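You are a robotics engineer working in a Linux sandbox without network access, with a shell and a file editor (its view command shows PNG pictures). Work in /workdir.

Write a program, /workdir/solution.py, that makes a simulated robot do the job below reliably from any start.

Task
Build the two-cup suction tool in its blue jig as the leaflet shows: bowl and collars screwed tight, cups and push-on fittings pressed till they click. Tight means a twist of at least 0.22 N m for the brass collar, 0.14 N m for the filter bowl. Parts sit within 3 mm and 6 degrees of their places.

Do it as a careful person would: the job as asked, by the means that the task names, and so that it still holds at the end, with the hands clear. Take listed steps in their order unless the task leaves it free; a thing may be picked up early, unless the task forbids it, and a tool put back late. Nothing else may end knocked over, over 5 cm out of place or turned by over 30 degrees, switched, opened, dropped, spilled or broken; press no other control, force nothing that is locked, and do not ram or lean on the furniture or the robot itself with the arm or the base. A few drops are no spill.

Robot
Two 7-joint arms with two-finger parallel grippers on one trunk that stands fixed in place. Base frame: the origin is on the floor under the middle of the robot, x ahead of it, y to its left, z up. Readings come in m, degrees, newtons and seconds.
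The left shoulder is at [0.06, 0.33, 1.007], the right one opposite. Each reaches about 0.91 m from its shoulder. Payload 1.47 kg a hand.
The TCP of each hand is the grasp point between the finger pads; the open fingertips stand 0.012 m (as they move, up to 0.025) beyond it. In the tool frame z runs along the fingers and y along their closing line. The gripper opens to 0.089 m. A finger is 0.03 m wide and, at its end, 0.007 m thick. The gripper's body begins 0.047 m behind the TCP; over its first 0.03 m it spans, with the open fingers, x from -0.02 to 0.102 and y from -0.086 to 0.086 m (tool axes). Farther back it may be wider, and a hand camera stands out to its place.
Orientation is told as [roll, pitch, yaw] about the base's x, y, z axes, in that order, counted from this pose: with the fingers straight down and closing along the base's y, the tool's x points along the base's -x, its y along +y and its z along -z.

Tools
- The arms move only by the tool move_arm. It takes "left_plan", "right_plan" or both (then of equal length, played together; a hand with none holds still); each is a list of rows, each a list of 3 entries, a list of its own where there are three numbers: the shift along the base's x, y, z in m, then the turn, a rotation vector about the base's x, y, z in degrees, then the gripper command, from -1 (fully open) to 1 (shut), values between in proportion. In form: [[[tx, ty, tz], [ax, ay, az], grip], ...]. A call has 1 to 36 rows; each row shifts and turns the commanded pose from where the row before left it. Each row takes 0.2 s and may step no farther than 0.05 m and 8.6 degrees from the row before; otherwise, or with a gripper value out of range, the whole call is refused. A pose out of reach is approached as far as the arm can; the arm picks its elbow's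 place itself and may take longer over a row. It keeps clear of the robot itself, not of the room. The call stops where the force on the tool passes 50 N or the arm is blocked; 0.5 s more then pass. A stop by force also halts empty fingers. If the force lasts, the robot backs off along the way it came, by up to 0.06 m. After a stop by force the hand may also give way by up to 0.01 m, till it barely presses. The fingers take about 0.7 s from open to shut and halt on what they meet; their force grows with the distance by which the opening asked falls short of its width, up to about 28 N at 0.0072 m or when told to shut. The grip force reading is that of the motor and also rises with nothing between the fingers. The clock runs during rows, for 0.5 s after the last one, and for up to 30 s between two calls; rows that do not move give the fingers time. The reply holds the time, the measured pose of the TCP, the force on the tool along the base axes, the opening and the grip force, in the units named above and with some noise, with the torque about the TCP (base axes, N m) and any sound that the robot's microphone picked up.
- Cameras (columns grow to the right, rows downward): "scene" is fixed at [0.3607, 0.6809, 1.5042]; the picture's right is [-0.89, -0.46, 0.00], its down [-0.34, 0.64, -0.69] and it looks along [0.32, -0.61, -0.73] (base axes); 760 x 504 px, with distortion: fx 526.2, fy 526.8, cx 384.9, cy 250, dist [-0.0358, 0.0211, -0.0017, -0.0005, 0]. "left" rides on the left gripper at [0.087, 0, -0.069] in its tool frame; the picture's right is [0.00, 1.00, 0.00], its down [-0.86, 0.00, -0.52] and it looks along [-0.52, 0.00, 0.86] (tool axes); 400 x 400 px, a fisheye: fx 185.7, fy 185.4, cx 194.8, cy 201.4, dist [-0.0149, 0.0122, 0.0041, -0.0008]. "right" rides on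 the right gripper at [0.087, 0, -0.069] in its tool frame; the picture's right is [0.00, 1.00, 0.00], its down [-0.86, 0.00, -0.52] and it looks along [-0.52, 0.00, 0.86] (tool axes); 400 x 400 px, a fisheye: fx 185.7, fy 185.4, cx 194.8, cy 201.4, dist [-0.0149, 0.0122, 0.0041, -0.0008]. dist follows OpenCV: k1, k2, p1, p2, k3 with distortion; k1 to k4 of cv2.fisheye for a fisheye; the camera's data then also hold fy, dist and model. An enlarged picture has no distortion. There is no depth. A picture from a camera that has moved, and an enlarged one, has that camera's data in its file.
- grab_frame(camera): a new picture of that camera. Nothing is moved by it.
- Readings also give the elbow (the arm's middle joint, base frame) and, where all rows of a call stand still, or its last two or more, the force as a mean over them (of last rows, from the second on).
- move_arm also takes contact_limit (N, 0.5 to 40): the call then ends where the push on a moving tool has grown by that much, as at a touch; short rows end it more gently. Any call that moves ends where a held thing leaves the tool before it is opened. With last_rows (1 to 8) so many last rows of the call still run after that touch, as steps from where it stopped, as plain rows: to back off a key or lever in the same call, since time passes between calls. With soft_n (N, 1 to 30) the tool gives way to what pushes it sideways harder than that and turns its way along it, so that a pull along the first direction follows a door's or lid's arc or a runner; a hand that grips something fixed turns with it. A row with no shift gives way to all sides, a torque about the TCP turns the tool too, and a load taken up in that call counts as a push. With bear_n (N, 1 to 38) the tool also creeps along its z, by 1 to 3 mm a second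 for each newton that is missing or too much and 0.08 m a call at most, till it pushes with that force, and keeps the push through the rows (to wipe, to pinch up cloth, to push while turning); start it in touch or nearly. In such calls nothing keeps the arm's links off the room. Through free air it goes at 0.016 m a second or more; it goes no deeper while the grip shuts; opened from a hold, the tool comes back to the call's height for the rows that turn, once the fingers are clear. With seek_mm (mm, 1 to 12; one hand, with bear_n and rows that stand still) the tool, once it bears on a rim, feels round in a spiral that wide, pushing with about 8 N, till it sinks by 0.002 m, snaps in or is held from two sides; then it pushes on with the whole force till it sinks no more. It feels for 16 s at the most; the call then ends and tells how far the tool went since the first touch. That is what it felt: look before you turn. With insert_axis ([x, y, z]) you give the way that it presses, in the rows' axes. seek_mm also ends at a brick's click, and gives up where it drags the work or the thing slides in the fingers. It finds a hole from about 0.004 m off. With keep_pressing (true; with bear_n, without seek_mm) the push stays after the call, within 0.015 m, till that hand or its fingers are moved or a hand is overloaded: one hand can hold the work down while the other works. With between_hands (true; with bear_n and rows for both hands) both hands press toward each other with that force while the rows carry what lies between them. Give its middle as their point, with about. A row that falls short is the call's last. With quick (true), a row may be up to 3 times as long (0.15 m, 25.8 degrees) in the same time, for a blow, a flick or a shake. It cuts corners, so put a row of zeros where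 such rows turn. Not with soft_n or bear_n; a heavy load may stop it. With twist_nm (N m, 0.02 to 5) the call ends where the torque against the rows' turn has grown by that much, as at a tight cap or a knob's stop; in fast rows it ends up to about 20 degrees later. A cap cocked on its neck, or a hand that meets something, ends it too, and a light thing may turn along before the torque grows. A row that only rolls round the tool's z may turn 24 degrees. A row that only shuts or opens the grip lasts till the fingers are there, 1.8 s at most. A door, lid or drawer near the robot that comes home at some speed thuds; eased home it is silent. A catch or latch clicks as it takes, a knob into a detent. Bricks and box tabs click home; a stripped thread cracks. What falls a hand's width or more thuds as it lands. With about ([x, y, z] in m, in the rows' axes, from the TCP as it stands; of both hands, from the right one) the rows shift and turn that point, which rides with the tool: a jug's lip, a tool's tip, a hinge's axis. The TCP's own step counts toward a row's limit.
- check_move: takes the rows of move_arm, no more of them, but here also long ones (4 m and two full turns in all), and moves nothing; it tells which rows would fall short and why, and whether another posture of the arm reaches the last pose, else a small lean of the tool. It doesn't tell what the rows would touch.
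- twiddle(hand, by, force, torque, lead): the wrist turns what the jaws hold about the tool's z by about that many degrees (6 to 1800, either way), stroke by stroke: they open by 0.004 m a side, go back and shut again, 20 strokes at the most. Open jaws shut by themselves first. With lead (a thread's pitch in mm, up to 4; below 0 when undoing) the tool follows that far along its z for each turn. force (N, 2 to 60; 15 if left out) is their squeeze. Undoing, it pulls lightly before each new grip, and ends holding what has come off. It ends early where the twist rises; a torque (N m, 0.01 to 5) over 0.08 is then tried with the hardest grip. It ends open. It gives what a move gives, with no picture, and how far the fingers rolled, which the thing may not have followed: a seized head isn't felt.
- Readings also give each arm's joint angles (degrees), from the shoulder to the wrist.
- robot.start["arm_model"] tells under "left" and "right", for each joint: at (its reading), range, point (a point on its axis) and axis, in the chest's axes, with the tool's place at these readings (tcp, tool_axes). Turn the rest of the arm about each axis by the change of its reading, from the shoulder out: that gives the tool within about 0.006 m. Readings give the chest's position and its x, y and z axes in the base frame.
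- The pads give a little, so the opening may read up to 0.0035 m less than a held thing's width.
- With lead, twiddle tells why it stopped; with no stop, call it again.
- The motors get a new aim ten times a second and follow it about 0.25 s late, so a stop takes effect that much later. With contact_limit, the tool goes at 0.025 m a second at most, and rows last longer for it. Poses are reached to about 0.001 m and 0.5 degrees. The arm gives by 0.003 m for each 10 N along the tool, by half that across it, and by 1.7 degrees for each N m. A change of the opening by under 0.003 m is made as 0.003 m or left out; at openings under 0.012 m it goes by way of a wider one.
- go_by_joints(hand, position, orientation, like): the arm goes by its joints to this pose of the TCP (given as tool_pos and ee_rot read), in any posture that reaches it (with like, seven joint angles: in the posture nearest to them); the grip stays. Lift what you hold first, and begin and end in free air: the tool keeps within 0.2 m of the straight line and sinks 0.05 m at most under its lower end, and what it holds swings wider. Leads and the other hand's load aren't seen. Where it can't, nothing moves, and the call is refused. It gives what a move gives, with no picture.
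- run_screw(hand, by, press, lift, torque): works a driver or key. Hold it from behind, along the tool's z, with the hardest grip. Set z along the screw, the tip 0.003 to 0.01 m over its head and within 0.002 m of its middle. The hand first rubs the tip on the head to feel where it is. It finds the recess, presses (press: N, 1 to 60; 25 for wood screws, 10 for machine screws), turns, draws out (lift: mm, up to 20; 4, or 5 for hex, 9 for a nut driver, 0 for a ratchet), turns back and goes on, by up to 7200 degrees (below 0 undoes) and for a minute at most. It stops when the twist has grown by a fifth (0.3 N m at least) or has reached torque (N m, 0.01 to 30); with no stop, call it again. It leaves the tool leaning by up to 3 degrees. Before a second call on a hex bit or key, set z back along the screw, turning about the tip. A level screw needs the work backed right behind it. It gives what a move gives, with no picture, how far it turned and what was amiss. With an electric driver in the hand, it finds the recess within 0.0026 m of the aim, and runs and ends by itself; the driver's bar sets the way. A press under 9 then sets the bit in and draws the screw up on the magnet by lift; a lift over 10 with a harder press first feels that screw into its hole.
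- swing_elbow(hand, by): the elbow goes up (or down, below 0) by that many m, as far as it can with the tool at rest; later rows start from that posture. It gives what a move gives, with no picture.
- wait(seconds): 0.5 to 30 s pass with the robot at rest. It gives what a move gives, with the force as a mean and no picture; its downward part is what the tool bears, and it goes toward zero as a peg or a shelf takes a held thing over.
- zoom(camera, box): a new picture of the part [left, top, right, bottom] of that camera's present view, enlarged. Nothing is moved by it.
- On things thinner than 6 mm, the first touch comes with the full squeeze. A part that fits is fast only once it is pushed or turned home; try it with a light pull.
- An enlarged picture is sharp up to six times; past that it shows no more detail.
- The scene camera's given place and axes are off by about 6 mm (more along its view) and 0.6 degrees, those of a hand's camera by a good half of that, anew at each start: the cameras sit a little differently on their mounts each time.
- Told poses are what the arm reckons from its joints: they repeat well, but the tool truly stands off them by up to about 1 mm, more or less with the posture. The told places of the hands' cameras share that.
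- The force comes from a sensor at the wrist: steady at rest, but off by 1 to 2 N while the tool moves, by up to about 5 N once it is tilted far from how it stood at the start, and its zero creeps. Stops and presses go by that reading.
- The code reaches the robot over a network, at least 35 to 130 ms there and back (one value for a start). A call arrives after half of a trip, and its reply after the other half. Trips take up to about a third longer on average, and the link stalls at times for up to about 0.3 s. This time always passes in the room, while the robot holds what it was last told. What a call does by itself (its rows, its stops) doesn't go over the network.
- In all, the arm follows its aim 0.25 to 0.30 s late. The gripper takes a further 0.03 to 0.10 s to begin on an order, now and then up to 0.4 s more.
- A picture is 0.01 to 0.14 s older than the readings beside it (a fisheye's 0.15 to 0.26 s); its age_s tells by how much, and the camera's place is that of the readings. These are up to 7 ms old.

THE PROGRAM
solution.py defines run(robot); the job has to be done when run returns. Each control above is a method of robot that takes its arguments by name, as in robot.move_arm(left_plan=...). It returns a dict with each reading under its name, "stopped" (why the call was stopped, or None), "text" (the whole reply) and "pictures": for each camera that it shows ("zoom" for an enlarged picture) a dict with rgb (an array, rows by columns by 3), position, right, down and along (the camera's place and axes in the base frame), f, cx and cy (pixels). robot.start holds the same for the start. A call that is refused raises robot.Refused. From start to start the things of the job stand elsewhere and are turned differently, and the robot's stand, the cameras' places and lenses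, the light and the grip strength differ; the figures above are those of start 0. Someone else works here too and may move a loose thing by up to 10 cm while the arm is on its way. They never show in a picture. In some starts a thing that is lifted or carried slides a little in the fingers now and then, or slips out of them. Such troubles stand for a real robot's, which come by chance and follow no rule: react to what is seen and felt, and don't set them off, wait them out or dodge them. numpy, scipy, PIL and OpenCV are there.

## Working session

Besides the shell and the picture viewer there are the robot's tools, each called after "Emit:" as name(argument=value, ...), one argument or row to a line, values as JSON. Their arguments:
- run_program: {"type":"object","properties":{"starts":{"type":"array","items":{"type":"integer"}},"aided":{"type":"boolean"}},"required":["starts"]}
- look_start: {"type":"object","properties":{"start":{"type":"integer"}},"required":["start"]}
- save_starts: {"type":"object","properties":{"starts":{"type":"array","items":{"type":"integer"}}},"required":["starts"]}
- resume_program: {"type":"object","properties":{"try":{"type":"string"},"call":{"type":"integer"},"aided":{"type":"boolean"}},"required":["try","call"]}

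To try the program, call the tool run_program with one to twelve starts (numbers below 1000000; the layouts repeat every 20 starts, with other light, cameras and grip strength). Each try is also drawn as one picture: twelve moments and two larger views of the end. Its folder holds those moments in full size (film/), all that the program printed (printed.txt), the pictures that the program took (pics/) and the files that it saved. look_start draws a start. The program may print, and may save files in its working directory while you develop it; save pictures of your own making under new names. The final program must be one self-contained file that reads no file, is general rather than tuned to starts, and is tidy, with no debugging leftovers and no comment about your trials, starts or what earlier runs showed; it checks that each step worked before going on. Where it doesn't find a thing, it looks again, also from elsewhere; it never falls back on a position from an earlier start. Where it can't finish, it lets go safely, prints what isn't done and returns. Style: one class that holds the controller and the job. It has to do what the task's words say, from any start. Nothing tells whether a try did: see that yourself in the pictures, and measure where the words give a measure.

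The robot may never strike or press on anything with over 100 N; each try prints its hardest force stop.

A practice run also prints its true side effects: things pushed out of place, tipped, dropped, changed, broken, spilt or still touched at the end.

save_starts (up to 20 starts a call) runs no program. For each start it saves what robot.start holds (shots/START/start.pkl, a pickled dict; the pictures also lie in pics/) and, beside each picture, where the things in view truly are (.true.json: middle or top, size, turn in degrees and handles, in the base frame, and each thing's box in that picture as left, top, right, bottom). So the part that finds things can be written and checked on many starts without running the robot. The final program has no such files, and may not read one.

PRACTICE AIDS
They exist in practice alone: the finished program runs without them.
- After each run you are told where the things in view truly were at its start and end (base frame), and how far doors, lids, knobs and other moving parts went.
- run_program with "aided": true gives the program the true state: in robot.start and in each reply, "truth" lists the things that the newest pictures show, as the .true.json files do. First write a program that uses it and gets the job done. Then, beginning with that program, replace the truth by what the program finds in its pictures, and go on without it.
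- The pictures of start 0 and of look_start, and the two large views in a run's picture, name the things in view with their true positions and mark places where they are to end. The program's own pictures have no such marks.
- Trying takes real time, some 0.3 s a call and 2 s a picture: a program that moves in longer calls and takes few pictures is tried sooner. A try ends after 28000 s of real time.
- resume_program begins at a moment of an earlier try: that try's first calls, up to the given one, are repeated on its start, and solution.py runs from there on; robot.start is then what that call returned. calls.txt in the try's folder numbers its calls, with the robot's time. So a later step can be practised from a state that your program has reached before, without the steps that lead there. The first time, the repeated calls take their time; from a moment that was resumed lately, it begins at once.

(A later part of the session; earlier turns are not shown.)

```bash
cd /workdir/dev/src; wc -l p*.py; cat p0_head.py p0b_kinds.py
```

```text
   232 p0_head.py
   242 p0b_kinds.py
   346 p1_motion.py
   102 p2_vision.py
    55 p3_look.py
    99 p4_find.py
   186 p5_parts.py
   271 p6_plan.py
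   388 p7_act.py
   254 p8_job.py
  2175 total
"""Builds the two-cup suction tool in its jig, step by step as the leaflet shows.

A pose is (x, y, z, yaw, tilt): the TCP, the heading of the hand and its lean about the closing
line, in m and degrees. A body is a part, the jig or the leaflet: a kind, a position and axes.
"""
import re
from contextlib import suppress
from copy import copy
from functools import lru_cache
from itertools import combinations, product
from types import SimpleNamespace as Record

import cv2
import numpy as np
from scipy.optimize import least_squares
from scipy.spatial.transform import Rotation

MM = 0.001
UP = np.array([0.0, 0.0, 1.0])
HANDS = ("left", "right")
OPEN = 0.089
CAMERA_AT = np.array([0.087, 0.0, -0.069])
CAMERA_AXES = np.array([[0, 1, 0], [-0.8555, 0, -0.5178], [-0.5178, 0, 0.8555]]).T
UPRIGHT_ARM = [0, 0, 0, 90, 0, 70, 0]
CORNERS = np.array(list(product((-1.0, 1.0), repeat=3)))
RINGS = np.array([[np.cos(a), np.sin(a), z] for a in np.arange(24) * np.pi / 12 for z in (-1, 1)])


def turn(vector):
    """The matrix of a rotation vector in degrees."""
    return Rotation.from_rotvec(vector, degrees=True).as_matrix()


def attitude(poses):
    """The tool's axes at one pose or many."""
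    yaw, tilt = np.radians(poses[..., 3]), np.radians(poses[..., 4])
    cy, sy, ct, st = np.cos(yaw), np.sin(yaw), np.cos(tilt), np.sin(tilt)
    rows = [[-cy * ct, -sy, -cy * st], [-sy * ct, cy, -sy * st], [st, 0 * st, -ct]]
    return np.moveaxis(np.array(rows), (0, 1), (-2, -1))


def heading(vector):
    return np.degrees(np.arctan2(vector[..., 1], vector[..., 0]))


def unit(vectors):
    return vectors / (np.linalg.norm(vectors, axis=-1, keepdims=True) + 1e-12)


def wrap(angle):
    return (angle + 180) % 360 - 180


def raised(pose, height, way=UP):
    return pose + np.append(height * way, (0, 0))


def between(start, goal, pace=0.04, swing=7.5):
    """Evenly spaced poses after start, up to goal."""
    step = goal - start
    count = int(np.ceil(max(np.linalg.norm(step[:3]) / pace, np.hypot(*step[3:]) / swing, 1)))
    return start + np.arange(1, count + 1)[:, None] / count * step


def box(xs, ys, zs, paint=None, axes=np.eye(3), origin=(0, 0, 0)):
    """A solid from its extents in mm."""
    low, high = np.sort(np.array([xs, ys, zs], float)).T * MM
    return Record(centre=np.array(origin) * MM + axes @ (low + high) / 2, axes=axes,
                  half=(high - low) / 2, round=False, paint=paint)


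def drum(radius, zs, paint=None, x=0, y=0):
    """An upright cylinder, in mm."""
    solid = box((x - radius, x + radius), (y - radius, y + radius), zs, paint)
    solid.round = True
    return solid


def placed(solids, position, axes, margin=0.0):
    """The solids of a body, moved to its place and grown by a margin."""
    return [Record(centre=position + axes @ s.centre, axes=axes @ s.axes, half=s.half + margin,
                   round=s.round, paint=s.paint) for s in solids]


def distance(points, solid):
    """Signed distances of points from a solid."""
    local = (points - solid.centre) @ solid.axes
    if solid.round:
        over = np.stack([np.hypot(local[:, 0], local[:, 1]) - solid.half[0],
                         np.abs(local[:, 2]) - solid.half[2]], 1)
    else:
        over = np.abs(local) - solid.half
    return np.linalg.norm(np.maximum(over, 0), axis=1) + np.minimum(over.max(1), 0)


def top_of(solid):
    return solid.centre[2] + np.abs(solid.axes[2]) @ solid.half


def skin(solid, spacing):
    """Points on the surface of a solid, its edges included."""
    counts = np.ceil(2 * solid.half / spacing).astype(int) + 1
    grid = np.stack(np.meshgrid(*(np.linspace(-1, 1, n) for n in counts)), -1).reshape(-1, 3)
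    grid = grid[np.abs(grid).max(1) > 0.999]
    if solid.round:
        flat = grid[:, :2]
        flat *= (np.abs(flat).max(1) / np.maximum(np.hypot(*flat.T), 1e-9))[:, None]
    return solid.centre + (grid * solid.half) @ solid.axes.T


def fingertip(width):
    """How far the fingertips stand beyond the TCP at an opening."""
    return np.sqrt(0.055 ** 2 - (width / 2 - 0.009) ** 2) - 0.030


def hand_solids(width):
    """Fingers, links, body and camera of a hand, in the tool's axes."""
    half, tip = width / 2 / MM, fingertip(width) / MM
    knuckle = np.array([54 + 0.74 * half, np.interp(half, (0, 27, 45), (-41, -55, -72))])
    solids = [box((-27, 27), (-52, 52), (-82, -47)), box((-35, 35), (-52, 52), (-135, -82)),
              box((-58, -33), (-15, 15), (-120, -83)),
              box((-14, 14), (-14, 14), (-27, 0), axes=turn([0, -31, 0]), origin=(84, 0, -73)),
              box((-60, 0), (-6, 6), (-6, 6), axes=turn([0, -33, 0]), origin=(82, 0, -90))]
    for side in (-1, 1):
        solids.append(box((-15.5, 15.5), side * np.array([half, half + 7]), (tip - 11, tip)))
        solids.append(box((-15.5, 15.5), side * np.array([half, half + 14]), (tip - 40, tip - 11)))
        solids.append(box((-15, 15), side * np.array([half, half + 18]), (-50, tip - 40)))
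        for start in (np.array([half + 18, tip - 45]), np.array([50, knuckle[1] - 22])):
            span = (knuckle - start) * (side, 1)
            axes = turn([np.degrees(np.arctan2(span[1], span[0])), 0, 0])
            inward = side * (-10 if span[1] < 0 else 10)
            solids.append(box((-8, 8), (0, np.hypot(*span)), (0, inward), axes=axes,
                              origin=(0, side * start[0], start[1])))
    return solids


@lru_cache(maxsize=None)
def hand_points(millimetres):
    """Points on the outside of a hand at an opening."""
    return np.vstack([skin(solid, 0.007 if solid.centre[2] > -0.09 else 0.014)
                      for solid in hand_solids(millimetres * MM)])


def hidden(points, eye, solids):
    """Which points lie behind or inside any of the solids, seen from the eye."""
    result = np.zeros(len(points), bool)
    for solid in solids:
        half = solid.half - 0.3 * MM
        if half.min() <= 0:
            continue
        start, ray = (eye - solid.centre) @ solid.axes, (points - eye) @ solid.axes + 1e-12
        ends = np.sort([(-half - start) / ray, (half - start) / ray], 0)
        enter, leave = ends[0].max(1), ends[1].min(1)
        if solid.round:
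            a, b = (ray[:, :2] ** 2).sum(1), ray[:, :2] @ start[:2]
            square = b ** 2 - a * (start[:2] @ start[:2] - half[0] ** 2)
            root = np.sqrt(np.maximum(square, 0))
            enter, leave = np.maximum(enter, (-b - root) / a), np.minimum(leave, (-b + root) / a)
        result |= (enter < leave) & (enter < 1) & (leave > 0)
    return result


def contours(solid, eye, spacing):
    """Points on the edges and the outline of a solid, and the edges' directions there."""
    half, points, ways, lines = solid.half, [], [], []
    if solid.round:
        angles = np.linspace(0, 2 * np.pi, max(12, int(2 * np.pi * half[0] / spacing)), endpoint=False)
        ring = np.stack([np.cos(angles), np.sin(angles), 0 * angles], 1)
        for level in {-half[2], half[2]}:
            points.append(ring * half[0] + level * UP)
            ways.append(np.cross(UP, ring))
        local = (eye - solid.centre) @ solid.axes
        spread = np.arccos(min(half[0] / np.hypot(*local[:2]), 1))
        for angle in np.arctan2(local[1], local[0]) + np.array([-spread, spread]):
            lines.append((half[0] * np.array([np.cos(angle), np.sin(angle), 0]), 2))
    else:
        lines = [(np.roll([0, a, b], axis) * half, axis) for axis in range(3) for a in (-1, 1) for b in (-1, 1)]
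    for middle, axis in lines:
        count = int(2 * half[axis] / spacing)
        way = np.tile(np.eye(3)[axis], (count, 1))
        points.append(middle + way * ((np.arange(count)[:, None] + 0.5) / max(count, 1) * 2 - 1) * half[axis])
        ways.append(way)
    return solid.centre + np.vstack(points) @ solid.axes.T, np.vstack(ways) @ solid.axes.T


def pixels(view, points):
    local = (points - view.position) @ view.axes
    return view.f * local[..., :2] / np.maximum(local[..., 2:], 0.01) + view.middle


def sample(image, places):
    """The image's values at pixel places of any shape."""
    flat = places.reshape(-1, 2).astype(np.float32)
    padded = np.vstack([flat, np.zeros((512 - len(flat) % 512, 2), np.float32)]).reshape(-1, 512, 2)
    values = cv2.remap(image, padded, None, cv2.INTER_LINEAR, borderMode=cv2.BORDER_REPLICATE)
    return values.reshape(-1, *image.shape[2:])[:len(flat)].reshape(*places.shape[:-1], *image.shape[2:])


def moved(points, change, pivot, axes=np.eye(3)):
    """Points after a shift (mm) and a turn (degrees) about a pivot, both told in the given axes."""
    return (points - pivot) @ turn(axes @ change[3:6]).T + pivot + axes @ change[:3] * MM


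def shifted(body, change, pivot, axes=np.eye(3)):
    """A body after the same kind of change."""
    return Record(kind=body.kind, position=moved(body.position, change, pivot, axes),
                  axes=turn(axes @ change[3:6]) @ body.axes)


def grid(half, step, dimensions):
    return np.array(list(product(np.arange(-half, half + step / 2, step), repeat=dimensions)))


def on_level(view, places, level):
    """The points at a height that pixel places show."""
    rays = np.concatenate([(places - view.middle) / view.f, np.ones_like(places[..., :1])], -1) @ view.axes.T
    return view.position + rays * ((level - view.position[2]) / np.minimum(rays[..., 2:], -1e-3))


def silhouette(view, solid):
    """The corners, in pixels, of the convex outline of a solid."""
    corners = (RINGS if solid.round else CORNERS) * solid.half @ solid.axes.T + solid.centre
    return cv2.convexHull(pixels(view, corners).astype(np.float32))[:, 0]


def cover(view, solids):
    """A mask of the pixels that solids take up."""
    mask = np.zeros(view.image.shape[:2], np.uint8)
    for solid in solids:
        if ((solid.centre - view.position) @ view.axes[:, 2]) > 0:
            cv2.fillConvexPoly(mask, np.round(16 * silhouette(view, solid)).astype(np.int32), 1, shift=4)
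    return mask > 0


def stack(paint, radius, low, high, below=0.0, above=0.0, x=0, y=0):
    """A cylinder with chamfers at its lower and upper ends, in mm."""
    solids, middle = [drum(radius, (low + below, high - above), paint, x, y)], (low + high) / 2
    if below:
        solids.append(drum(radius - below, (low, middle), paint, x, y))
    if above:
        solids.append(drum(radius - above, (middle, high), paint, x, y))
    return solids


def bore(radius, *levels, x=0):
    """The rims of a hole."""
    return [drum(radius, (level, level), "hole", x) for level in levels]


def part(look, hull, **traits):
    """A kind of part: how it looks, the room that it takes and how it is handled."""
    height = max(solid.centre[2] + solid.half[2] for solid in hull)
    return Record(**{"look": look, "hull": hull, "height": height, "girth": 2 * hull[0].half[:2],
                     "round": hull[0].round, "either_way": False, "mark": look[0].paint, "squeeze": 0.01, "give": 0.001, **traits})


def tube(paint, radius, height, chamfer, hole, **traits):
    """A kind of part that is the same at both ends."""
    look = stack(paint, radius, 0, height, chamfer, chamfer) + bore(hole, 0, height)
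    return part(look, [drum(radius, (0, height))], either_way=True, **traits)


BAR = ([box((-20, 20), (-147, 147), (-9.2, -0.8), "black"), drum(17.9, (0, 1.5), "steel", y=60)]
       + stack("steel", 13.3, 1.5, 9, 0, 0.8, y=60) + stack("steel", 4, 9, 23, 0, 1.2, y=60)
       + stack("brass", 5, 0, 10.5, 0, 1.5)
       + [s for x in (-10, 10) for s in stack("brass", 3, 0, 10.3, 0, 1.2, x, -60)]
       + [s for y in (-125, 125) for s in stack("steel", 5, 0, 78.5, y=y) + stack("steel", 4, 78.5, 91, 0, 1.2, y=y)])
STAND = [box((-44, 44), (-169, 169), (-66, -58), "steel"), drum(31.5, (-52, -44), "steel"), drum(18, (-44, -10), "black")]
STAND += [box((-26.5, 26.5), (126 * side, 154 * side), (-58, -1), "blue") for side in (-1, 1)]
SCREWS = [drum(4, (-58, -55), x=x, y=y) for x in (-36, 36) for y in (-161, 161)]
KINDS = {
    "jig": Record(look=BAR, hull=BAR + STAND + SCREWS),
    "filter": tube("cream", 9, 30, 0.8, 4.9),
    "bush": tube("white", 13, 16, 0, 6.1),
    "spring": part([drum(9.6, (1.5, 22.5), "green")] + bore(6.1, 1.5, 22.5), [drum(9.8, (0, 24))], either_way=True),
    "sleeve": tube("black", 12, 26, 0.8, 5.8),
    "collar": tube("brass", 21, 12, 1, 6.3),
    "bowl": part([drum(17.2, (0, 12), "dark")] + stack("clear", 17, 12, 44, 0, 3) + bore(15.2, 0), [drum(17.5, (0, 44))]),
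    "sensor": part([drum(12, (0, 10), "steel")] + stack("yellow", 12, 10, 36, 0, 2) + bore(5, 0), [drum(12, (0, 36))], mark="yellow"),
    "silencer": part([drum(9, (0, 8.3), "brass")] + stack("orange", 9, 8.3, 28, 0, 3) + bore(4, 0), [drum(9, (0, 28))], mark="orange"),
    "ejector": part([box((-19, 19), (-13, 13), (0, 26), "blue"), drum(4, (26, 35), "brass")] + bore(3, 0, x=-10) + bore(3, 0, x=10),
                    [box((-19, 19), (-13, 13), (0, 26)), drum(4, (26, 35))]),
    "cup": part([drum(27, (7.3, 8.3), "red"), drum(18.7, (0, 7.8), "red"), drum(22, (7.8, 23.5), "red"), drum(27, (23, 24), "red"),
                 drum(25.4, (24, 24), "inner"), drum(18, (16.1, 16.1), "inner"), drum(4.2, (14.2, 14.2), "inner")] + bore(4.3, 0),
                [drum(27, (0, 24))], squeeze=0.017, give=0.014),
}
SHEET = [box((-1, 1), (-210, 210), (0, 297), axes=turn([0, lean, 0]), origin=(x, 0, 0)) for x, lean in ((0, 30), (297, -30))]
KINDS["leaflet"] = Record(hull=SHEET + [box((0, 297), (-210, 210), (0, 1))])
COUNTS = {"filter": 1, "bowl": 1, "sensor": 1, "ejector": 1, "silencer": 1, "bush": 2, "spring": 2, "sleeve": 2, "collar": 2, "cup": 2}


def step(kind, along, entry, rest, seat, bite=None, tips=12, click=False, twist=None, run=None):
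    """A part's place along the bar, and the heights of its foot: at the pin's tip, let down, and home.

    It is safe on its pin once it has sunk by the bite, and is pressed with the fingertips so far
    apart. A thread runs for about so many degrees and is tightened to a twist in N m.
    """
    return Record(kind=kind, along=along * MM, entry=entry * MM, rest=rest * MM, seat=seat * MM,
                  bite=(bite or min((entry - rest) / 2, 22)) * MM, tips=tips * MM, click=click,
                  twist=twist, run=run, foot=None, done=False)


def leaflet_steps():
    """The leaflet's steps in their order, each with the places that it fills."""
    steps = [[step("filter", 60, 23, 9, 9)], [step("bowl", 60, 39, 7, 2.2, bite=32, twist=0.19, run=1070)],
             [step("sensor", 0, 10.5, 1.2, 0, tips=0, click=True)], [step("ejector", -60, 10.3, 1.2, 0, tips=13, click=True)],
             [step("silencer", -60, 35, 27.2, 26, tips=0, click=True)]]
    stems = [("bush", 0, 0, {}), ("spring", 16, 16, {}), ("sleeve", 40, 40, {}),
             ("collar", 75.2, 66, {"twist": 0.29, "run": 2250}), ("cup", 79.2, 78, {"tips": 32, "click": True})]
    return steps + [[step(kind, y, 91, rest, seat, **how) for y in (125, -125)] for kind, rest, seat, how in stems]


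TILTS = (0, 10, 20, 30, 40, -15, -30)
STEEP_TILTS = range(-40, 65, 5)
FLANKS = ((100, 120, 140), (220, 240, 260))
SKEWS = (0, -15, 15, -30, 30, 45)
BY_CORNER = (1, 1)
OFFSETS = [*product((0, -0.007, 0.007), (0, 0.55, 1)), BY_CORNER]
TIPPING_TILTS = (45, 55, 60, -45, -35, -30)
PECKS = [np.zeros(3)] + [far * turn([0, 0, angle])[0] for far, count in ((0.0018, 6), (0.0036, 9))
                         for angle in np.arange(count) * 360 / count]
SLIDES = np.array([(x, 0, z, 0, 0, 0) for x, z in product(range(-20, 21), range(-4, 21)) if z <= 4 or x >= -2])
HOVER = 0.07
LIFT = 0.022
GAP = 0.004
PAD = 0.0155
BENCH = 0.64
BAR_TOP = 0.066
PLATE_TOP = 0.008
HUES = np.array([[1 / 3, 1 / 3, 1 / 3], [1, 0, -1], [-0.5, 1, -0.5]]).T

# Each paint's brightness, red against blue and green against both, as logarithms of its ratio
# to the table's colour: their middles, then their spreads.
PAINTS = {
    "table": ((-0.04, 0.00, 0.00), (0.13, 0.022, 0.013)),
    "black": ((-0.8, 0.00, -0.01), (0.3, 0.03, 0.017)),
    "dark": ((-0.72, -0.02, -0.02), (0.25, 0.035, 0.02)),
    "steel": ((0.15, -0.01, -0.01), (0.4, 0.03, 0.016)),
    "clear": ((0.00, -0.08, 0.02), (0.18, 0.033, 0.015)),
    "white": ((0.25, 0.055, 0.008), (0.28, 0.025, 0.012)),
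    "cream": ((0.00, 0.29, 0.075), (0.35, 0.06, 0.02)),
    "brass": ((0.00, 0.68, 0.16), (0.45, 0.17, 0.04)),
    "orange": ((-0.46, 0.82, 0.06), (0.16, 0.15, 0.035)),
    "yellow": ((-0.18, 1.28, 0.45), (0.22, 0.3, 0.13)),
    "ochre": ((-0.65, 0.88, 0.26), (0.18, 0.15, 0.05)),
    "red": ((-0.57, 0.82, -0.36), (0.25, 0.17, 0.08)),
    "green": ((-0.52, -0.18, 0.47), (0.3, 0.09, 0.15)),
    "blue": ((-0.25, -0.70, 0.00), (0.3, 0.17, 0.045)),
}


def middle(body):
    return body.position + body.axes[:, 2] * KINDS[body.kind].height / 2


def solids_of(body, which="hull", margin=0.0):
    return placed(getattr(KINDS[body.kind], which), body.position, body.axes, margin)


def resting(kind, axes, point):
    """A part that rests in a given attitude with its middle above a point."""
    position = point + lift_of(kind, axes[2]) * UP - axes[:, 2] * KINDS[kind].height / 2
    return Record(kind=kind, position=position, axes=axes)


def postures(kind):
    """The attitudes in which a part can rest on the table, grouped by the face that is down."""
    known = KINDS[kind]
    ends = [np.eye(3)] if known.either_way else [np.eye(3), turn([180, 0, 0])]
    sides = [turn([90, 0, 0])] if known.round else [turn([90, 0, 0]), turn([0, 90, 0])]
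    half, whole = ([turn([0, 0, yaw]) for yaw in range(0, span, 15)] for span in (180, 360))
    return ([[spin @ end for spin in (half[:1] if known.round else half)] for end in ends]
            + [[spin @ side for spin in (half if known.either_way else whole)] for side in sides])


def slopes(kind):
    """The attitudes in which a flat, round part can lean on something, grouped by their slope."""
    known = KINDS[kind]
    angles = (25, 45, 65, 115, 135, 155)[:3 if known.either_way else 6] if known.girth.min() > 2 * known.height else ()
    return [[turn([0, 0, yaw]) @ turn([angle, 0, 0]) for yaw in range(0, 360, 20)] for angle in angles]


def lift_of(kind, normal):
    """The height of a resting part's middle, when a direction in its own axes points up."""
    known = KINDS[kind]
    return np.abs(normal) @ [*known.girth, known.height] / 2


def slimmest(kind):
    return min(*KINDS[kind].girth, KINDS[kind].height)


def upright(body):
    return body.axes[2, 2] > 0.97 or (KINDS[body.kind].either_way and body.axes[2, 2] < -0.97)


def on_round_end(body):
    return KINDS[body.kind].round and abs(body.axes[2, 2]) > 0.97


def leans(body):
    return 0.25 < abs(body.axes[2, 2]) <= 0.97


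def in_hand(body, position, axes):
    """A body in the axes of a tool whose fingers have centred it."""
    held = Record(kind=body.kind, position=(body.position - position) @ axes, axes=axes.T @ body.axes)
    held.position[1] -= middle(held)[1]
    return held


def in_room(held, position, axes):
    return Record(kind=held.kind, position=position + axes @ held.position, axes=axes @ held.axes)


def setting(held, normal, points, yaws):
    """The poses at which a held part rests on points, a direction in its own axes pointing up."""
    up = held.axes @ normal
    poses = np.zeros((len(yaws), 5))
    poses[:, 3], poses[:, 4] = yaws, np.degrees(np.arctan2(up[0], -up[2]))
    poses[:, :3] = points + lift_of(held.kind, normal) * UP - attitude(poses) @ middle(held)
    return poses


def touching(point, tips, yaws, tilts):
    """The poses at which the fingertips, so far apart, bear from above on a point."""
    poses = np.array([(0, 0, 0, yaw, tilt) for yaw in yaws for tilt in tilts], float).reshape(-1, 5)
    edge = np.outer(-np.sign(poses[:, 4]), (PAD, 0, 0)) + (0, 0, fingertip(tips))
    poses[:, :3] = point - (attitude(poses) @ edge[..., None])[..., 0]
    return poses


def behind(points, way, yaw, tilt, share):
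    """The pose at which the shut fingers stand ready to shove a part's points, down to a share of its height."""
    low, high, across = points[:, 2].min(), points[:, 2].max(), np.cross(UP, way)
    fingers = hand_points(0) @ attitude(np.array([0, 0, 0, yaw, tilt])).T
    level = low + share * (high - low) - fingers[:, 2].min()
    fingers = fingers[fingers[:, 2] + level < high + 0.003]
    lead = fingers[fingers @ way > (fingers @ way).max() - 0.002].mean(0)
    place = way * ((points @ way).min() - (fingers @ way).max() - GAP) + across * ((points.mean(0) - lead) @ across)
    return np.array([*place[:2], level, yaw, tilt])


def pinch(body, yaw, tilt, tipping=False, offset=(0, 0)):
    """How the hand takes a resting part from a side: to carry it as it is, or to tip it over.

    The pads reach as far over the part as keeps them off its support, before and after. Where
    there is no room for that, they stand off (so far ahead, and a share of the way up to the
    shallowest grip) or hold it by their corners.
    """
    block = solids_of(body)[0]
    pose, side = np.array([0, 0, 0, yaw, tilt], float), np.sign(tilt) or 1
    ahead, across, _ = attitude(pose * (1, 1, 1, 1, 0)).T
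    standing = on_round_end(body)
    length, width = (2 * (block.half[0] if standing else np.abs(way @ block.axes) @ block.half) for way in (ahead, across))
    if abs(across @ body.axes[:, 2]) > 0.5:
        block.centre = middle(body)
        width += (KINDS[body.kind].height - 2 * block.half[2]) * abs(across @ body.axes[:, 2])
    height = 2 * np.abs(block.axes[2]) @ block.half
    sine, cosine, tip = abs(np.sin(np.radians(tilt))), np.cos(np.radians(tilt)), fingertip(width)
    if tipping:
        forward, low = length / 2 - max(0.0025, length - 0.036) - PAD * cosine, max(0.0015, height - 0.034)
    else:
        forward = PAD * (cosine - 1 + abs(tilt) / 45)
        low = max(0.002, height - 0.02) if standing or not block.round else 0.002
    highest = height / 2 - 0.004 if block.round and not standing else height - 0.007
    forward, low = forward + offset[0], low + offset[1] * (highest - low)
    if offset == BY_CORNER:
        forward, low = PAD * cosine - 0.003, max(height - 0.009, 0.002)
    pose[:3] = block.centre + side * (forward - tip * sine) * ahead + (low - height / 2 + PAD * sine + tip * cosine) * UP
    return Record(pose=pose, width=width, tipping=tipping, offset=offset, held=in_hand(body, pose[:3], attitude(pose)),
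                  normal=(-side * ahead if tipping else UP) @ body.axes)
```

```bash
cd /workdir/dev/src; cat p1_motion.py
```

```text
class Builder:
    """Drives both arms and their cameras through the job."""

    def __init__(self, robot):
        self.robot = robot
        self.now = robot.start
        self.clicked = False
        self.last_seen = None
        self.errand = None
        self.shunned = []
        self.arms = {hand: self.describe_arm(hand) for hand in HANDS}
        self.table = Record(z=0.74, front=0.3, sides=(-0.54, 0.8))
        self.jig = None
        self.leaflet = None
        self.loose = []
        self.sought = set()
        self.steps = leaflet_steps()

    # ---- arms: readings and plain moves

    def describe_arm(self, hand):
        model, chest = self.robot.start["arm_model"][hand], np.array(self.now["chest position"])
        axes = np.array(model["axis"], float)
        points = np.array(model["point"]) + chest
        side = np.sign(points[0, 1])
        return Record(zero=np.radians(model["at"]), limits=np.radians(model["range"]).T,
                      points=points, axes=axes / np.linalg.norm(axes, axis=1)[:, None],
                      tcp=np.array(model["tcp"]) + chest, tool=np.array(model["tool_axes"]).T,
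                      shoulder=points[0], rest=np.array([0.36, side * 0.39, 1.08, 180, 0]),
                      parked=False, yaw=180.0, way=UP, opening=OPEN, load=None, move=None, lens=None,
                      eye=np.zeros(6), jig=None, seat=None, tare=np.zeros((2, 3)))

    def call(self, control, **arguments):
        reply = getattr(self.robot, control)(**arguments)
        if "left_tool_pos" in reply:
            self.now = reply
            self.clicked |= bool(re.search("heard:.*(snap|click)", reply["text"]))
        return reply

    def tool(self, hand):
        """The measured position and axes of the tool."""
        axes = Rotation.from_euler("xyz", self.now[hand + "_ee_rot"], degrees=True).as_matrix()
        return np.array(self.now[hand + "_tool_pos"]), axes * (-1, 1, -1)

    def pose(self, hand):
        """The measured pose, its yaw counted on from the last one asked for."""
        position, axes = self.tool(hand)
        yaw = self.arms[hand].yaw + wrap(heading(axes[:, 1]) - 90 - self.arms[hand].yaw)
        return np.array([*position, yaw, np.degrees(np.arctan2(axes[2, 0], -axes[2, 2]))])

    def joints(self, hand):
        return np.radians(self.now[hand + "_joint angles"])

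    def width(self, hand):
        return self.now[hand + "_width"]

    def tare(self, hand):
        """Takes what the wrist of the resting hand reads as nothing."""
        self.arms[hand].tare = np.zeros((2, 3))
        self.arms[hand].tare = self.felt(hand, 0.5) @ self.tool(hand)[1]

    def felt(self, hand, seconds=0.0):
        """Force and torque on the tool, after a wait."""
        if seconds:
            self.call("wait", seconds=seconds)
        return np.array([self.now[hand + "_force"], self.now[hand + "_moment"]]) - self.arms[hand].tare @ self.tool(hand)[1].T

    def play(self, hand, rows, **limits):
        """Plays rows of a shift and a turn; tells whether all of them ran."""
        command = 1 - 2 * self.arms[hand].opening / OPEN
        rows = [[[float(v) for v in shift], [float(v) for v in spin], float(command)]
                for shift, spin in rows]
        self.arms[hand].parked = False
        for first in range(0, len(rows), 36):
            if self.call("move_arm", **{hand + "_plan": rows[first:first + 36]}, **limits)["stopped"]:
                return False
        return True

    def rows(self, hand, poses):
        position, axes = self.tool(hand)
        places = np.vstack([position, poses[:, :3]])
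        frames = np.concatenate([axes[None], attitude(poses)])
        spins = Rotation.from_matrix(frames[1:] @ frames[:-1].transpose(0, 2, 1))
        return list(zip(np.diff(places, axis=0), spins.as_rotvec(degrees=True)))

    def move(self, hand, poses, settle=1, **limits):
        """Runs the tool through poses, one a row; tells whether it got to the last."""
        rows = self.rows(hand, poses) + [(np.zeros(3), np.zeros(3))] * settle
        done = self.play(hand, rows, **limits)
        if done:
            self.arms[hand].yaw = poses[-1, 3]
        else:
            nearest = np.abs(wrap(poses[:, 3] - self.pose(hand)[3])).argmin()
            self.arms[hand].yaw = poses[nearest, 3]
        return done

    def line(self, hand, goal, pace=0.04, **limits):
        return self.move(hand, between(self.pose(hand), goal, pace), **limits)

    def shift(self, hand, vector, pace=0.04, **limits):
        """Shifts the commanded pose, so that a push in force stays."""
        count = int(np.ceil(max(np.linalg.norm(vector) / pace, 1)))
        return self.play(hand, [(np.array(vector) / count, np.zeros(3))] * count, **limits)

    def grip(self, hand, opening):
        self.arms[hand].opening = float(np.clip(opening, 0, OPEN))
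        self.shift(hand, np.zeros(3))

    # ---- arms: kinematics, clearance and travel

    def forward(self, hand, joints):
        """Tool position, tool axes, Jacobian and joint places for rows of joint angles."""
        arm = self.arms[hand]
        frame, offset = np.tile(np.eye(3), (len(joints), 1, 1)), np.zeros((len(joints), 3))
        spins = Rotation.from_rotvec(((joints - arm.zero)[..., None] * arm.axes).reshape(-1, 3))
        spins = spins.as_matrix().reshape(-1, 7, 3, 3)
        axes, places = np.empty((2, len(joints), 7, 3))
        for i in range(7):
            axes[:, i], places[:, i] = frame @ arm.axes[i], frame @ arm.points[i] + offset
            frame = frame @ spins[:, i]
            offset = places[:, i] - frame @ arm.points[i]
        position = frame @ arm.tcp + offset
        jacobian = np.concatenate([np.cross(axes, position[:, None] - places), 0.3 * axes], 2)
        return position, frame @ arm.tool, jacobian.transpose(0, 2, 1), places

    def nearer(self, hand, joints, poses, straighten=0.0):
        """One least-norm step of the joints toward poses, and the miss before it."""
        position, axes, jacobian, _ = self.forward(hand, joints)
        spin = Rotation.from_matrix(attitude(poses) @ axes.transpose(0, 2, 1)).as_rotvec()
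        miss = np.hstack([poses[:, :3] - position, 0.3 * spin])
        bias = -straighten * joints * (0, 0, 1, 0, 0, 0, 0)
        wanted = miss[..., None] - jacobian @ bias[..., None]
        gram = jacobian @ jacobian.transpose(0, 2, 1) + 1e-4 * np.eye(6)
        step = bias + (jacobian.transpose(0, 2, 1) @ np.linalg.solve(gram, wanted))[..., 0]
        step /= np.maximum(np.abs(step).max(1, keepdims=True) / 0.6, 1)
        return joints + step, np.linalg.norm(miss, axis=1)

    def solve(self, hand, poses):
        """Elbow-up joint angles for poses, and their strain: infinite where out of reach."""
        joints = np.tile(np.radians(UPRIGHT_ARM), (len(poses), 1))
        position = self.forward(hand, joints[:1])[0][0]
        start = np.array([*position, 180, 0])
        for share in np.minimum(np.arange(1, 13) / 8, 1):
            joints, miss = self.nearer(hand, joints, start + share * (poses - start), 0.3)
        degrees = np.degrees(joints)
        strain = (np.maximum(70 - degrees[:, 3], 0) / 25) ** 2 + 2 * (degrees[:, 3] < 43) + (degrees[:, 2] / 50) ** 2
        strain += (degrees[:, 4] / 100) ** 2 + (np.maximum(np.abs(degrees[:, 6]) - 130, 0) / 40) ** 2
        return joints, np.where((miss < 0.002) & self.sound(hand, joints, 0.14), strain, np.inf)

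    def follow(self, hand, joints, poses):
        """The joint angles that the arm takes through poses, or None if it cannot."""
        joints, path = joints[None], []
        for pose in poses:
            for _ in range(6):
                joints, miss = self.nearer(hand, joints, pose[None])
                if miss[0] < 0.003:
                    break
            if miss[0] > 0.003 or (path and np.abs(joints[0] - path[-1]).max() > 0.7):
                return None
            path.append(joints[0])
        return np.array(path) if self.sound(hand, np.array(path), 0.04).all() else None

    def sound(self, hand, joints, spare):
        """Whether postures keep off the joints' limits and the arm's links off the room."""
        low, high = self.arms[hand].limits
        good = ((joints > low + spare) & (joints < high - spare)).all(1)
        good &= joints[:, 3] > np.radians(21) + spare / 2
        position, axes, _, places = self.forward(hand, joints)
        elbow, wrist, along = places[:, 3], places[:, 4], axes[..., 2]
        balls = [(elbow, 0.085), ((elbow + wrist) / 2, 0.08), (wrist, 0.085),
                 (position - 0.25 * along, 0.055), (position - 0.17 * along, 0.05)]
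        solids = self.obstacles()
        for centre, radius in balls:
            good &= centre[:, 2] - radius > self.table.z + 0.01
            good &= centre[:, 1] - radius > self.table.sides[0]
            good &= self.gap(centre[:, None], solids, radius + 0.01) > radius
        return good

    def obstacles(self, without=()):
        """The solids of all that is known to stand on the table, with margins."""
        if self.jig is None:
            return [box((300, 1300), (-900, 900), (700, 930)), box((820, 1300), (-900, 900), (700, 1040))]
        bodies = [(self.jig, 0.0015), (self.leaflet, 0.01)]
        bodies += [(part, 0.0015) for part in self.mounted(without)] + [(part, 0.002) for part in self.loose]
        return [solid for body, margin in bodies if body and not any(body is other for other in without)
                for solid in solids_of(body, margin=margin)]

    def on_bar(self, site, foot):
        """The part of a site with its foot at a height above the bar."""
        return Record(kind=site.kind, position=self.jig.position + self.jig.axes @ (0, site.along, foot), axes=self.jig.axes)

    def mounted(self, without=()):
        return [self.on_bar(site, site.foot) for sites in self.steps for site in sites
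                if site.foot is not None and not any(site is other for other in without)]

    @staticmethod
    def gap(clouds, solids, far):
        """The least distance from each cloud of points to any solid, up to far."""
        least = np.full(len(clouds), far, float)
        points = clouds.reshape(-1, 3)
        low, high = points.min(0), points.max(0)
        for solid in solids:
            reach = np.abs(solid.axes) @ solid.half + far
            if (solid.centre + reach < low).any() or (solid.centre - reach > high).any():
                continue
            near = np.flatnonzero(points[:, 2] < solid.centre[2] + reach[2])
            near = near[(np.abs(points[near, :2] - solid.centre[:2]) < reach[:2]).all(1)]
            if len(near):
                np.minimum.at(least, near // clouds.shape[1], distance(points[near], solid))
        return least

    def clearance(self, poses, points, without=(), far=0.015):
        """How far points that ride with the tool stay from the things on the table."""
        clouds = poses[:, None, :3] + points @ attitude(poses).transpose(0, 2, 1)
        return np.minimum(self.gap(clouds, self.obstacles(without), far), clouds[..., 2].min(1) - self.table.z)

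    def outline(self, hand):
        """Points on the hand and on what it holds."""
        points, load = hand_points(round(self.width(hand) / MM)), self.arms[hand].load
        return points if load is None else np.vstack([points, self.cargo(load)])

    @staticmethod
    def cargo(body):
        return np.vstack([skin(s, 0.007) for s in solids_of(body)])

    def skimming(self, start, goal, points):
        """The corner poses of the straight way from start to goal that stays lowest."""
        track = np.vstack([start, between(start, goal, 0.02)])
        track[:, 2], tight = min(start[2], goal[2]), np.arange(len(track))
        for _ in range(20):
            tight = tight[self.clearance(track[tight], points) < 0.0145]
            if not len(tight):
                break
            track[tight, 2] += 0.012
        levels = np.pad(track[:, 2], 1, mode="edge")
        levels = np.max([levels[:-2], levels[1:-1], levels[2:]], 0)
        levels[[0, -1]] = np.maximum(levels[[0, -1]], (start[2], goal[2]))
        track[:, 2] = np.minimum(np.maximum.accumulate(levels), np.maximum.accumulate(levels[::-1])[::-1])
        return [track[0], *track[1:-1][np.abs(np.diff(track[:, 2], 2)) > 1e-6], track[-1], goal]

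    def plain_ways(self, hand, start, goal, points):
        """Lists of corner poses from start to goal, the plainest first; a load is carried low."""
        shoulder = self.arms[hand].shoulder

        def drawn_in(pose, level):
            arm = pose[:2] - shoulder[:2]
            x, y = shoulder[:2] + arm * min(1, 0.55 / np.linalg.norm(arm))
            return np.array([max(x, self.table.front + 0.13) if self.arms[hand].load else x, y, level, pose[3], 0])

        def above(pose, level, backward):
            way = -attitude(pose)[:, 2] if backward else UP
            return pose + np.append(way * max(level - pose[2], 0) / way[2], (0, 0))

        if self.arms[hand].load:
            yield self.skimming(start, goal, points)
        levels = self.table.z + np.array([0.13, 0.17, 0.2, 0.23, 0.27, 0.34])
        levels = [max(start[2], goal[2]), *levels[levels > min(start[2], goal[2])]]
        for backward, level in product((False, True), levels):
            over_start, over_goal = above(start, level, backward), above(goal, level, backward)
            inner = [drawn_in(start, over_start[2]), drawn_in(goal, over_goal[2])]
            yield [over_start, over_goal, goal]
            yield [over_start, drawn_in((start + goal) / 2, max(over_start[2], over_goal[2])), over_goal, goal]
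            yield [over_start, *inner, over_goal, goal]
            yield [*inner, goal]

    def sidesteps(self, hand, pose, points):
        """Where an arm is too stretched to rise far from a pose: the best clear steps toward its shoulder."""
        if np.isfinite(self.solve(hand, raised(pose, 0.12)[None])[1][0]):
            return []
        inward = heading(self.arms[hand].shoulder - pose[:3])
        poses = np.array([raised(pose, 1, far * turn([0, 0, inward + angle])[:, 0] + up * UP)
                          for far, angle, up in product((0.06, 0.12), range(-75, 76, 15), (0, 0.025))])
        strain = self.solve(hand, raised(poses, 0.08))[1]
        room = np.array([self.clearance(between(pose, aside, 0.01), points).min() for aside in poses])
        costs = strain - 1000 * room
        return poses[np.argsort(costs)[:min(np.isfinite(costs).sum(), 2)]]

    def ways(self, hand, start, goal, points):
        yield from self.plain_ways(hand, start, goal, points)
        for aside in self.sidesteps(hand, start, points):
            yield from ([aside, *corners] for corners in self.plain_ways(hand, aside, goal, points))
        for aside in self.sidesteps(hand, goal, points):
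            yield from ([*corners, goal] for corners in self.plain_ways(hand, start, aside, points))

    def routes(self, hand, joints, start, goal, points):
        """The clear ways from start to goal as rows of poses; last those that are tight or swivel the elbow."""
        margin, awkward = min(0.012, self.clearance(np.array([start, goal]), points).min() - MM), []
        for corners in self.ways(hand, start, goal, points):
            legs = [(a, b) for a, b in zip([start] + corners, corners) if np.abs(a - b).max() > 1e-4]
            legs = legs or [(start, goal)]
            poses = np.vstack([np.vstack([between(a, b, 0.03 if self.arms[hand].load else 0.04), b]) for a, b in legs])
            room = min(self.clearance(between(a, b, 0.015, 6), points).min() for a, b in legs)
            path = self.follow(hand, joints, poses) if room >= min(margin, 0.005) else None
            if path is None or path[:, 3].min() < min(0.65, joints[3] - 0.06, path[-1, 3] - 0.06):
                continue
            if room >= margin and abs(path[-1, 2]) < 0.9:
                yield poses
            else:
                awkward.append((room, poses))
        yield from (poses for _, poses in sorted(awkward, key=lambda way: -way[0]))

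    def in_reach(self, hand, poses):
        """Asks the robot whether it would get through poses."""
        stride = -(-len(poses) // 36)
        rows = self.rows(hand, poses[::-stride][::-1])
        plan = [[shift.tolist(), spin.tolist(), 0] for shift, spin in rows]
        return "fall short" not in self.robot.check_move(**{hand + "_plan": plan})["text"]

    def travel(self, hand, goal, must=True):
        """Takes a hand through free air to a pose, with the other hand out of its way.

        From here on the jig stands where this hand last saw it: the arms differ by some millimetres.
        """
        self.park(HANDS[1 - HANDS.index(hand)])
        self.errand, self.jig = (hand, goal), self.arms[hand].jig or self.jig
        return self.run_to(hand, goal, must)

    def run_to(self, hand, goal, must=True):
        """Takes a hand to a pose by the first clear way; tells whether there was one."""
        if abs(self.joints(hand)[2]) > 0.45:
            self.call("swing_elbow", hand=hand, by=0.3)
        for poses in self.routes(hand, self.joints(hand), self.pose(hand), goal, self.outline(hand)):
            if self.in_reach(hand, poses):
                self.arms[hand].way = UP
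                if self.move(hand, poses, settle=2):
                    return True
                raise RuntimeError(f"the {hand} arm was stopped on its way: {self.now['stopped']}")
        if must:
            raise RuntimeError(f"the {hand} arm has no clear way")
        return False

    def park(self, hand):
        """Brings an arm to its rest pose, elbow up."""
        arm = self.arms[hand]
        if arm.parked:
            return
        x, y, z, yaw, _ = self.pose(hand)
        if (z < self.table.z + (0.29 if self.jig else 0.24) or x > 0.65) and not self.run_to(hand, arm.rest, must=False):
            self.run_to(hand, np.array([min(x, 0.55), y, arm.rest[2], yaw, 0]))
        posture = self.solve(hand, arm.rest[None])[0][0]
        if np.abs(self.joints(hand) - posture).max() > 0.2:
            self.call("go_by_joints", hand=hand, position=arm.rest[:3].tolist(),
                      orientation=[0, 0, 180], like=np.degrees(posture).tolist())
        arm.yaw, arm.parked = 180.0, True
```

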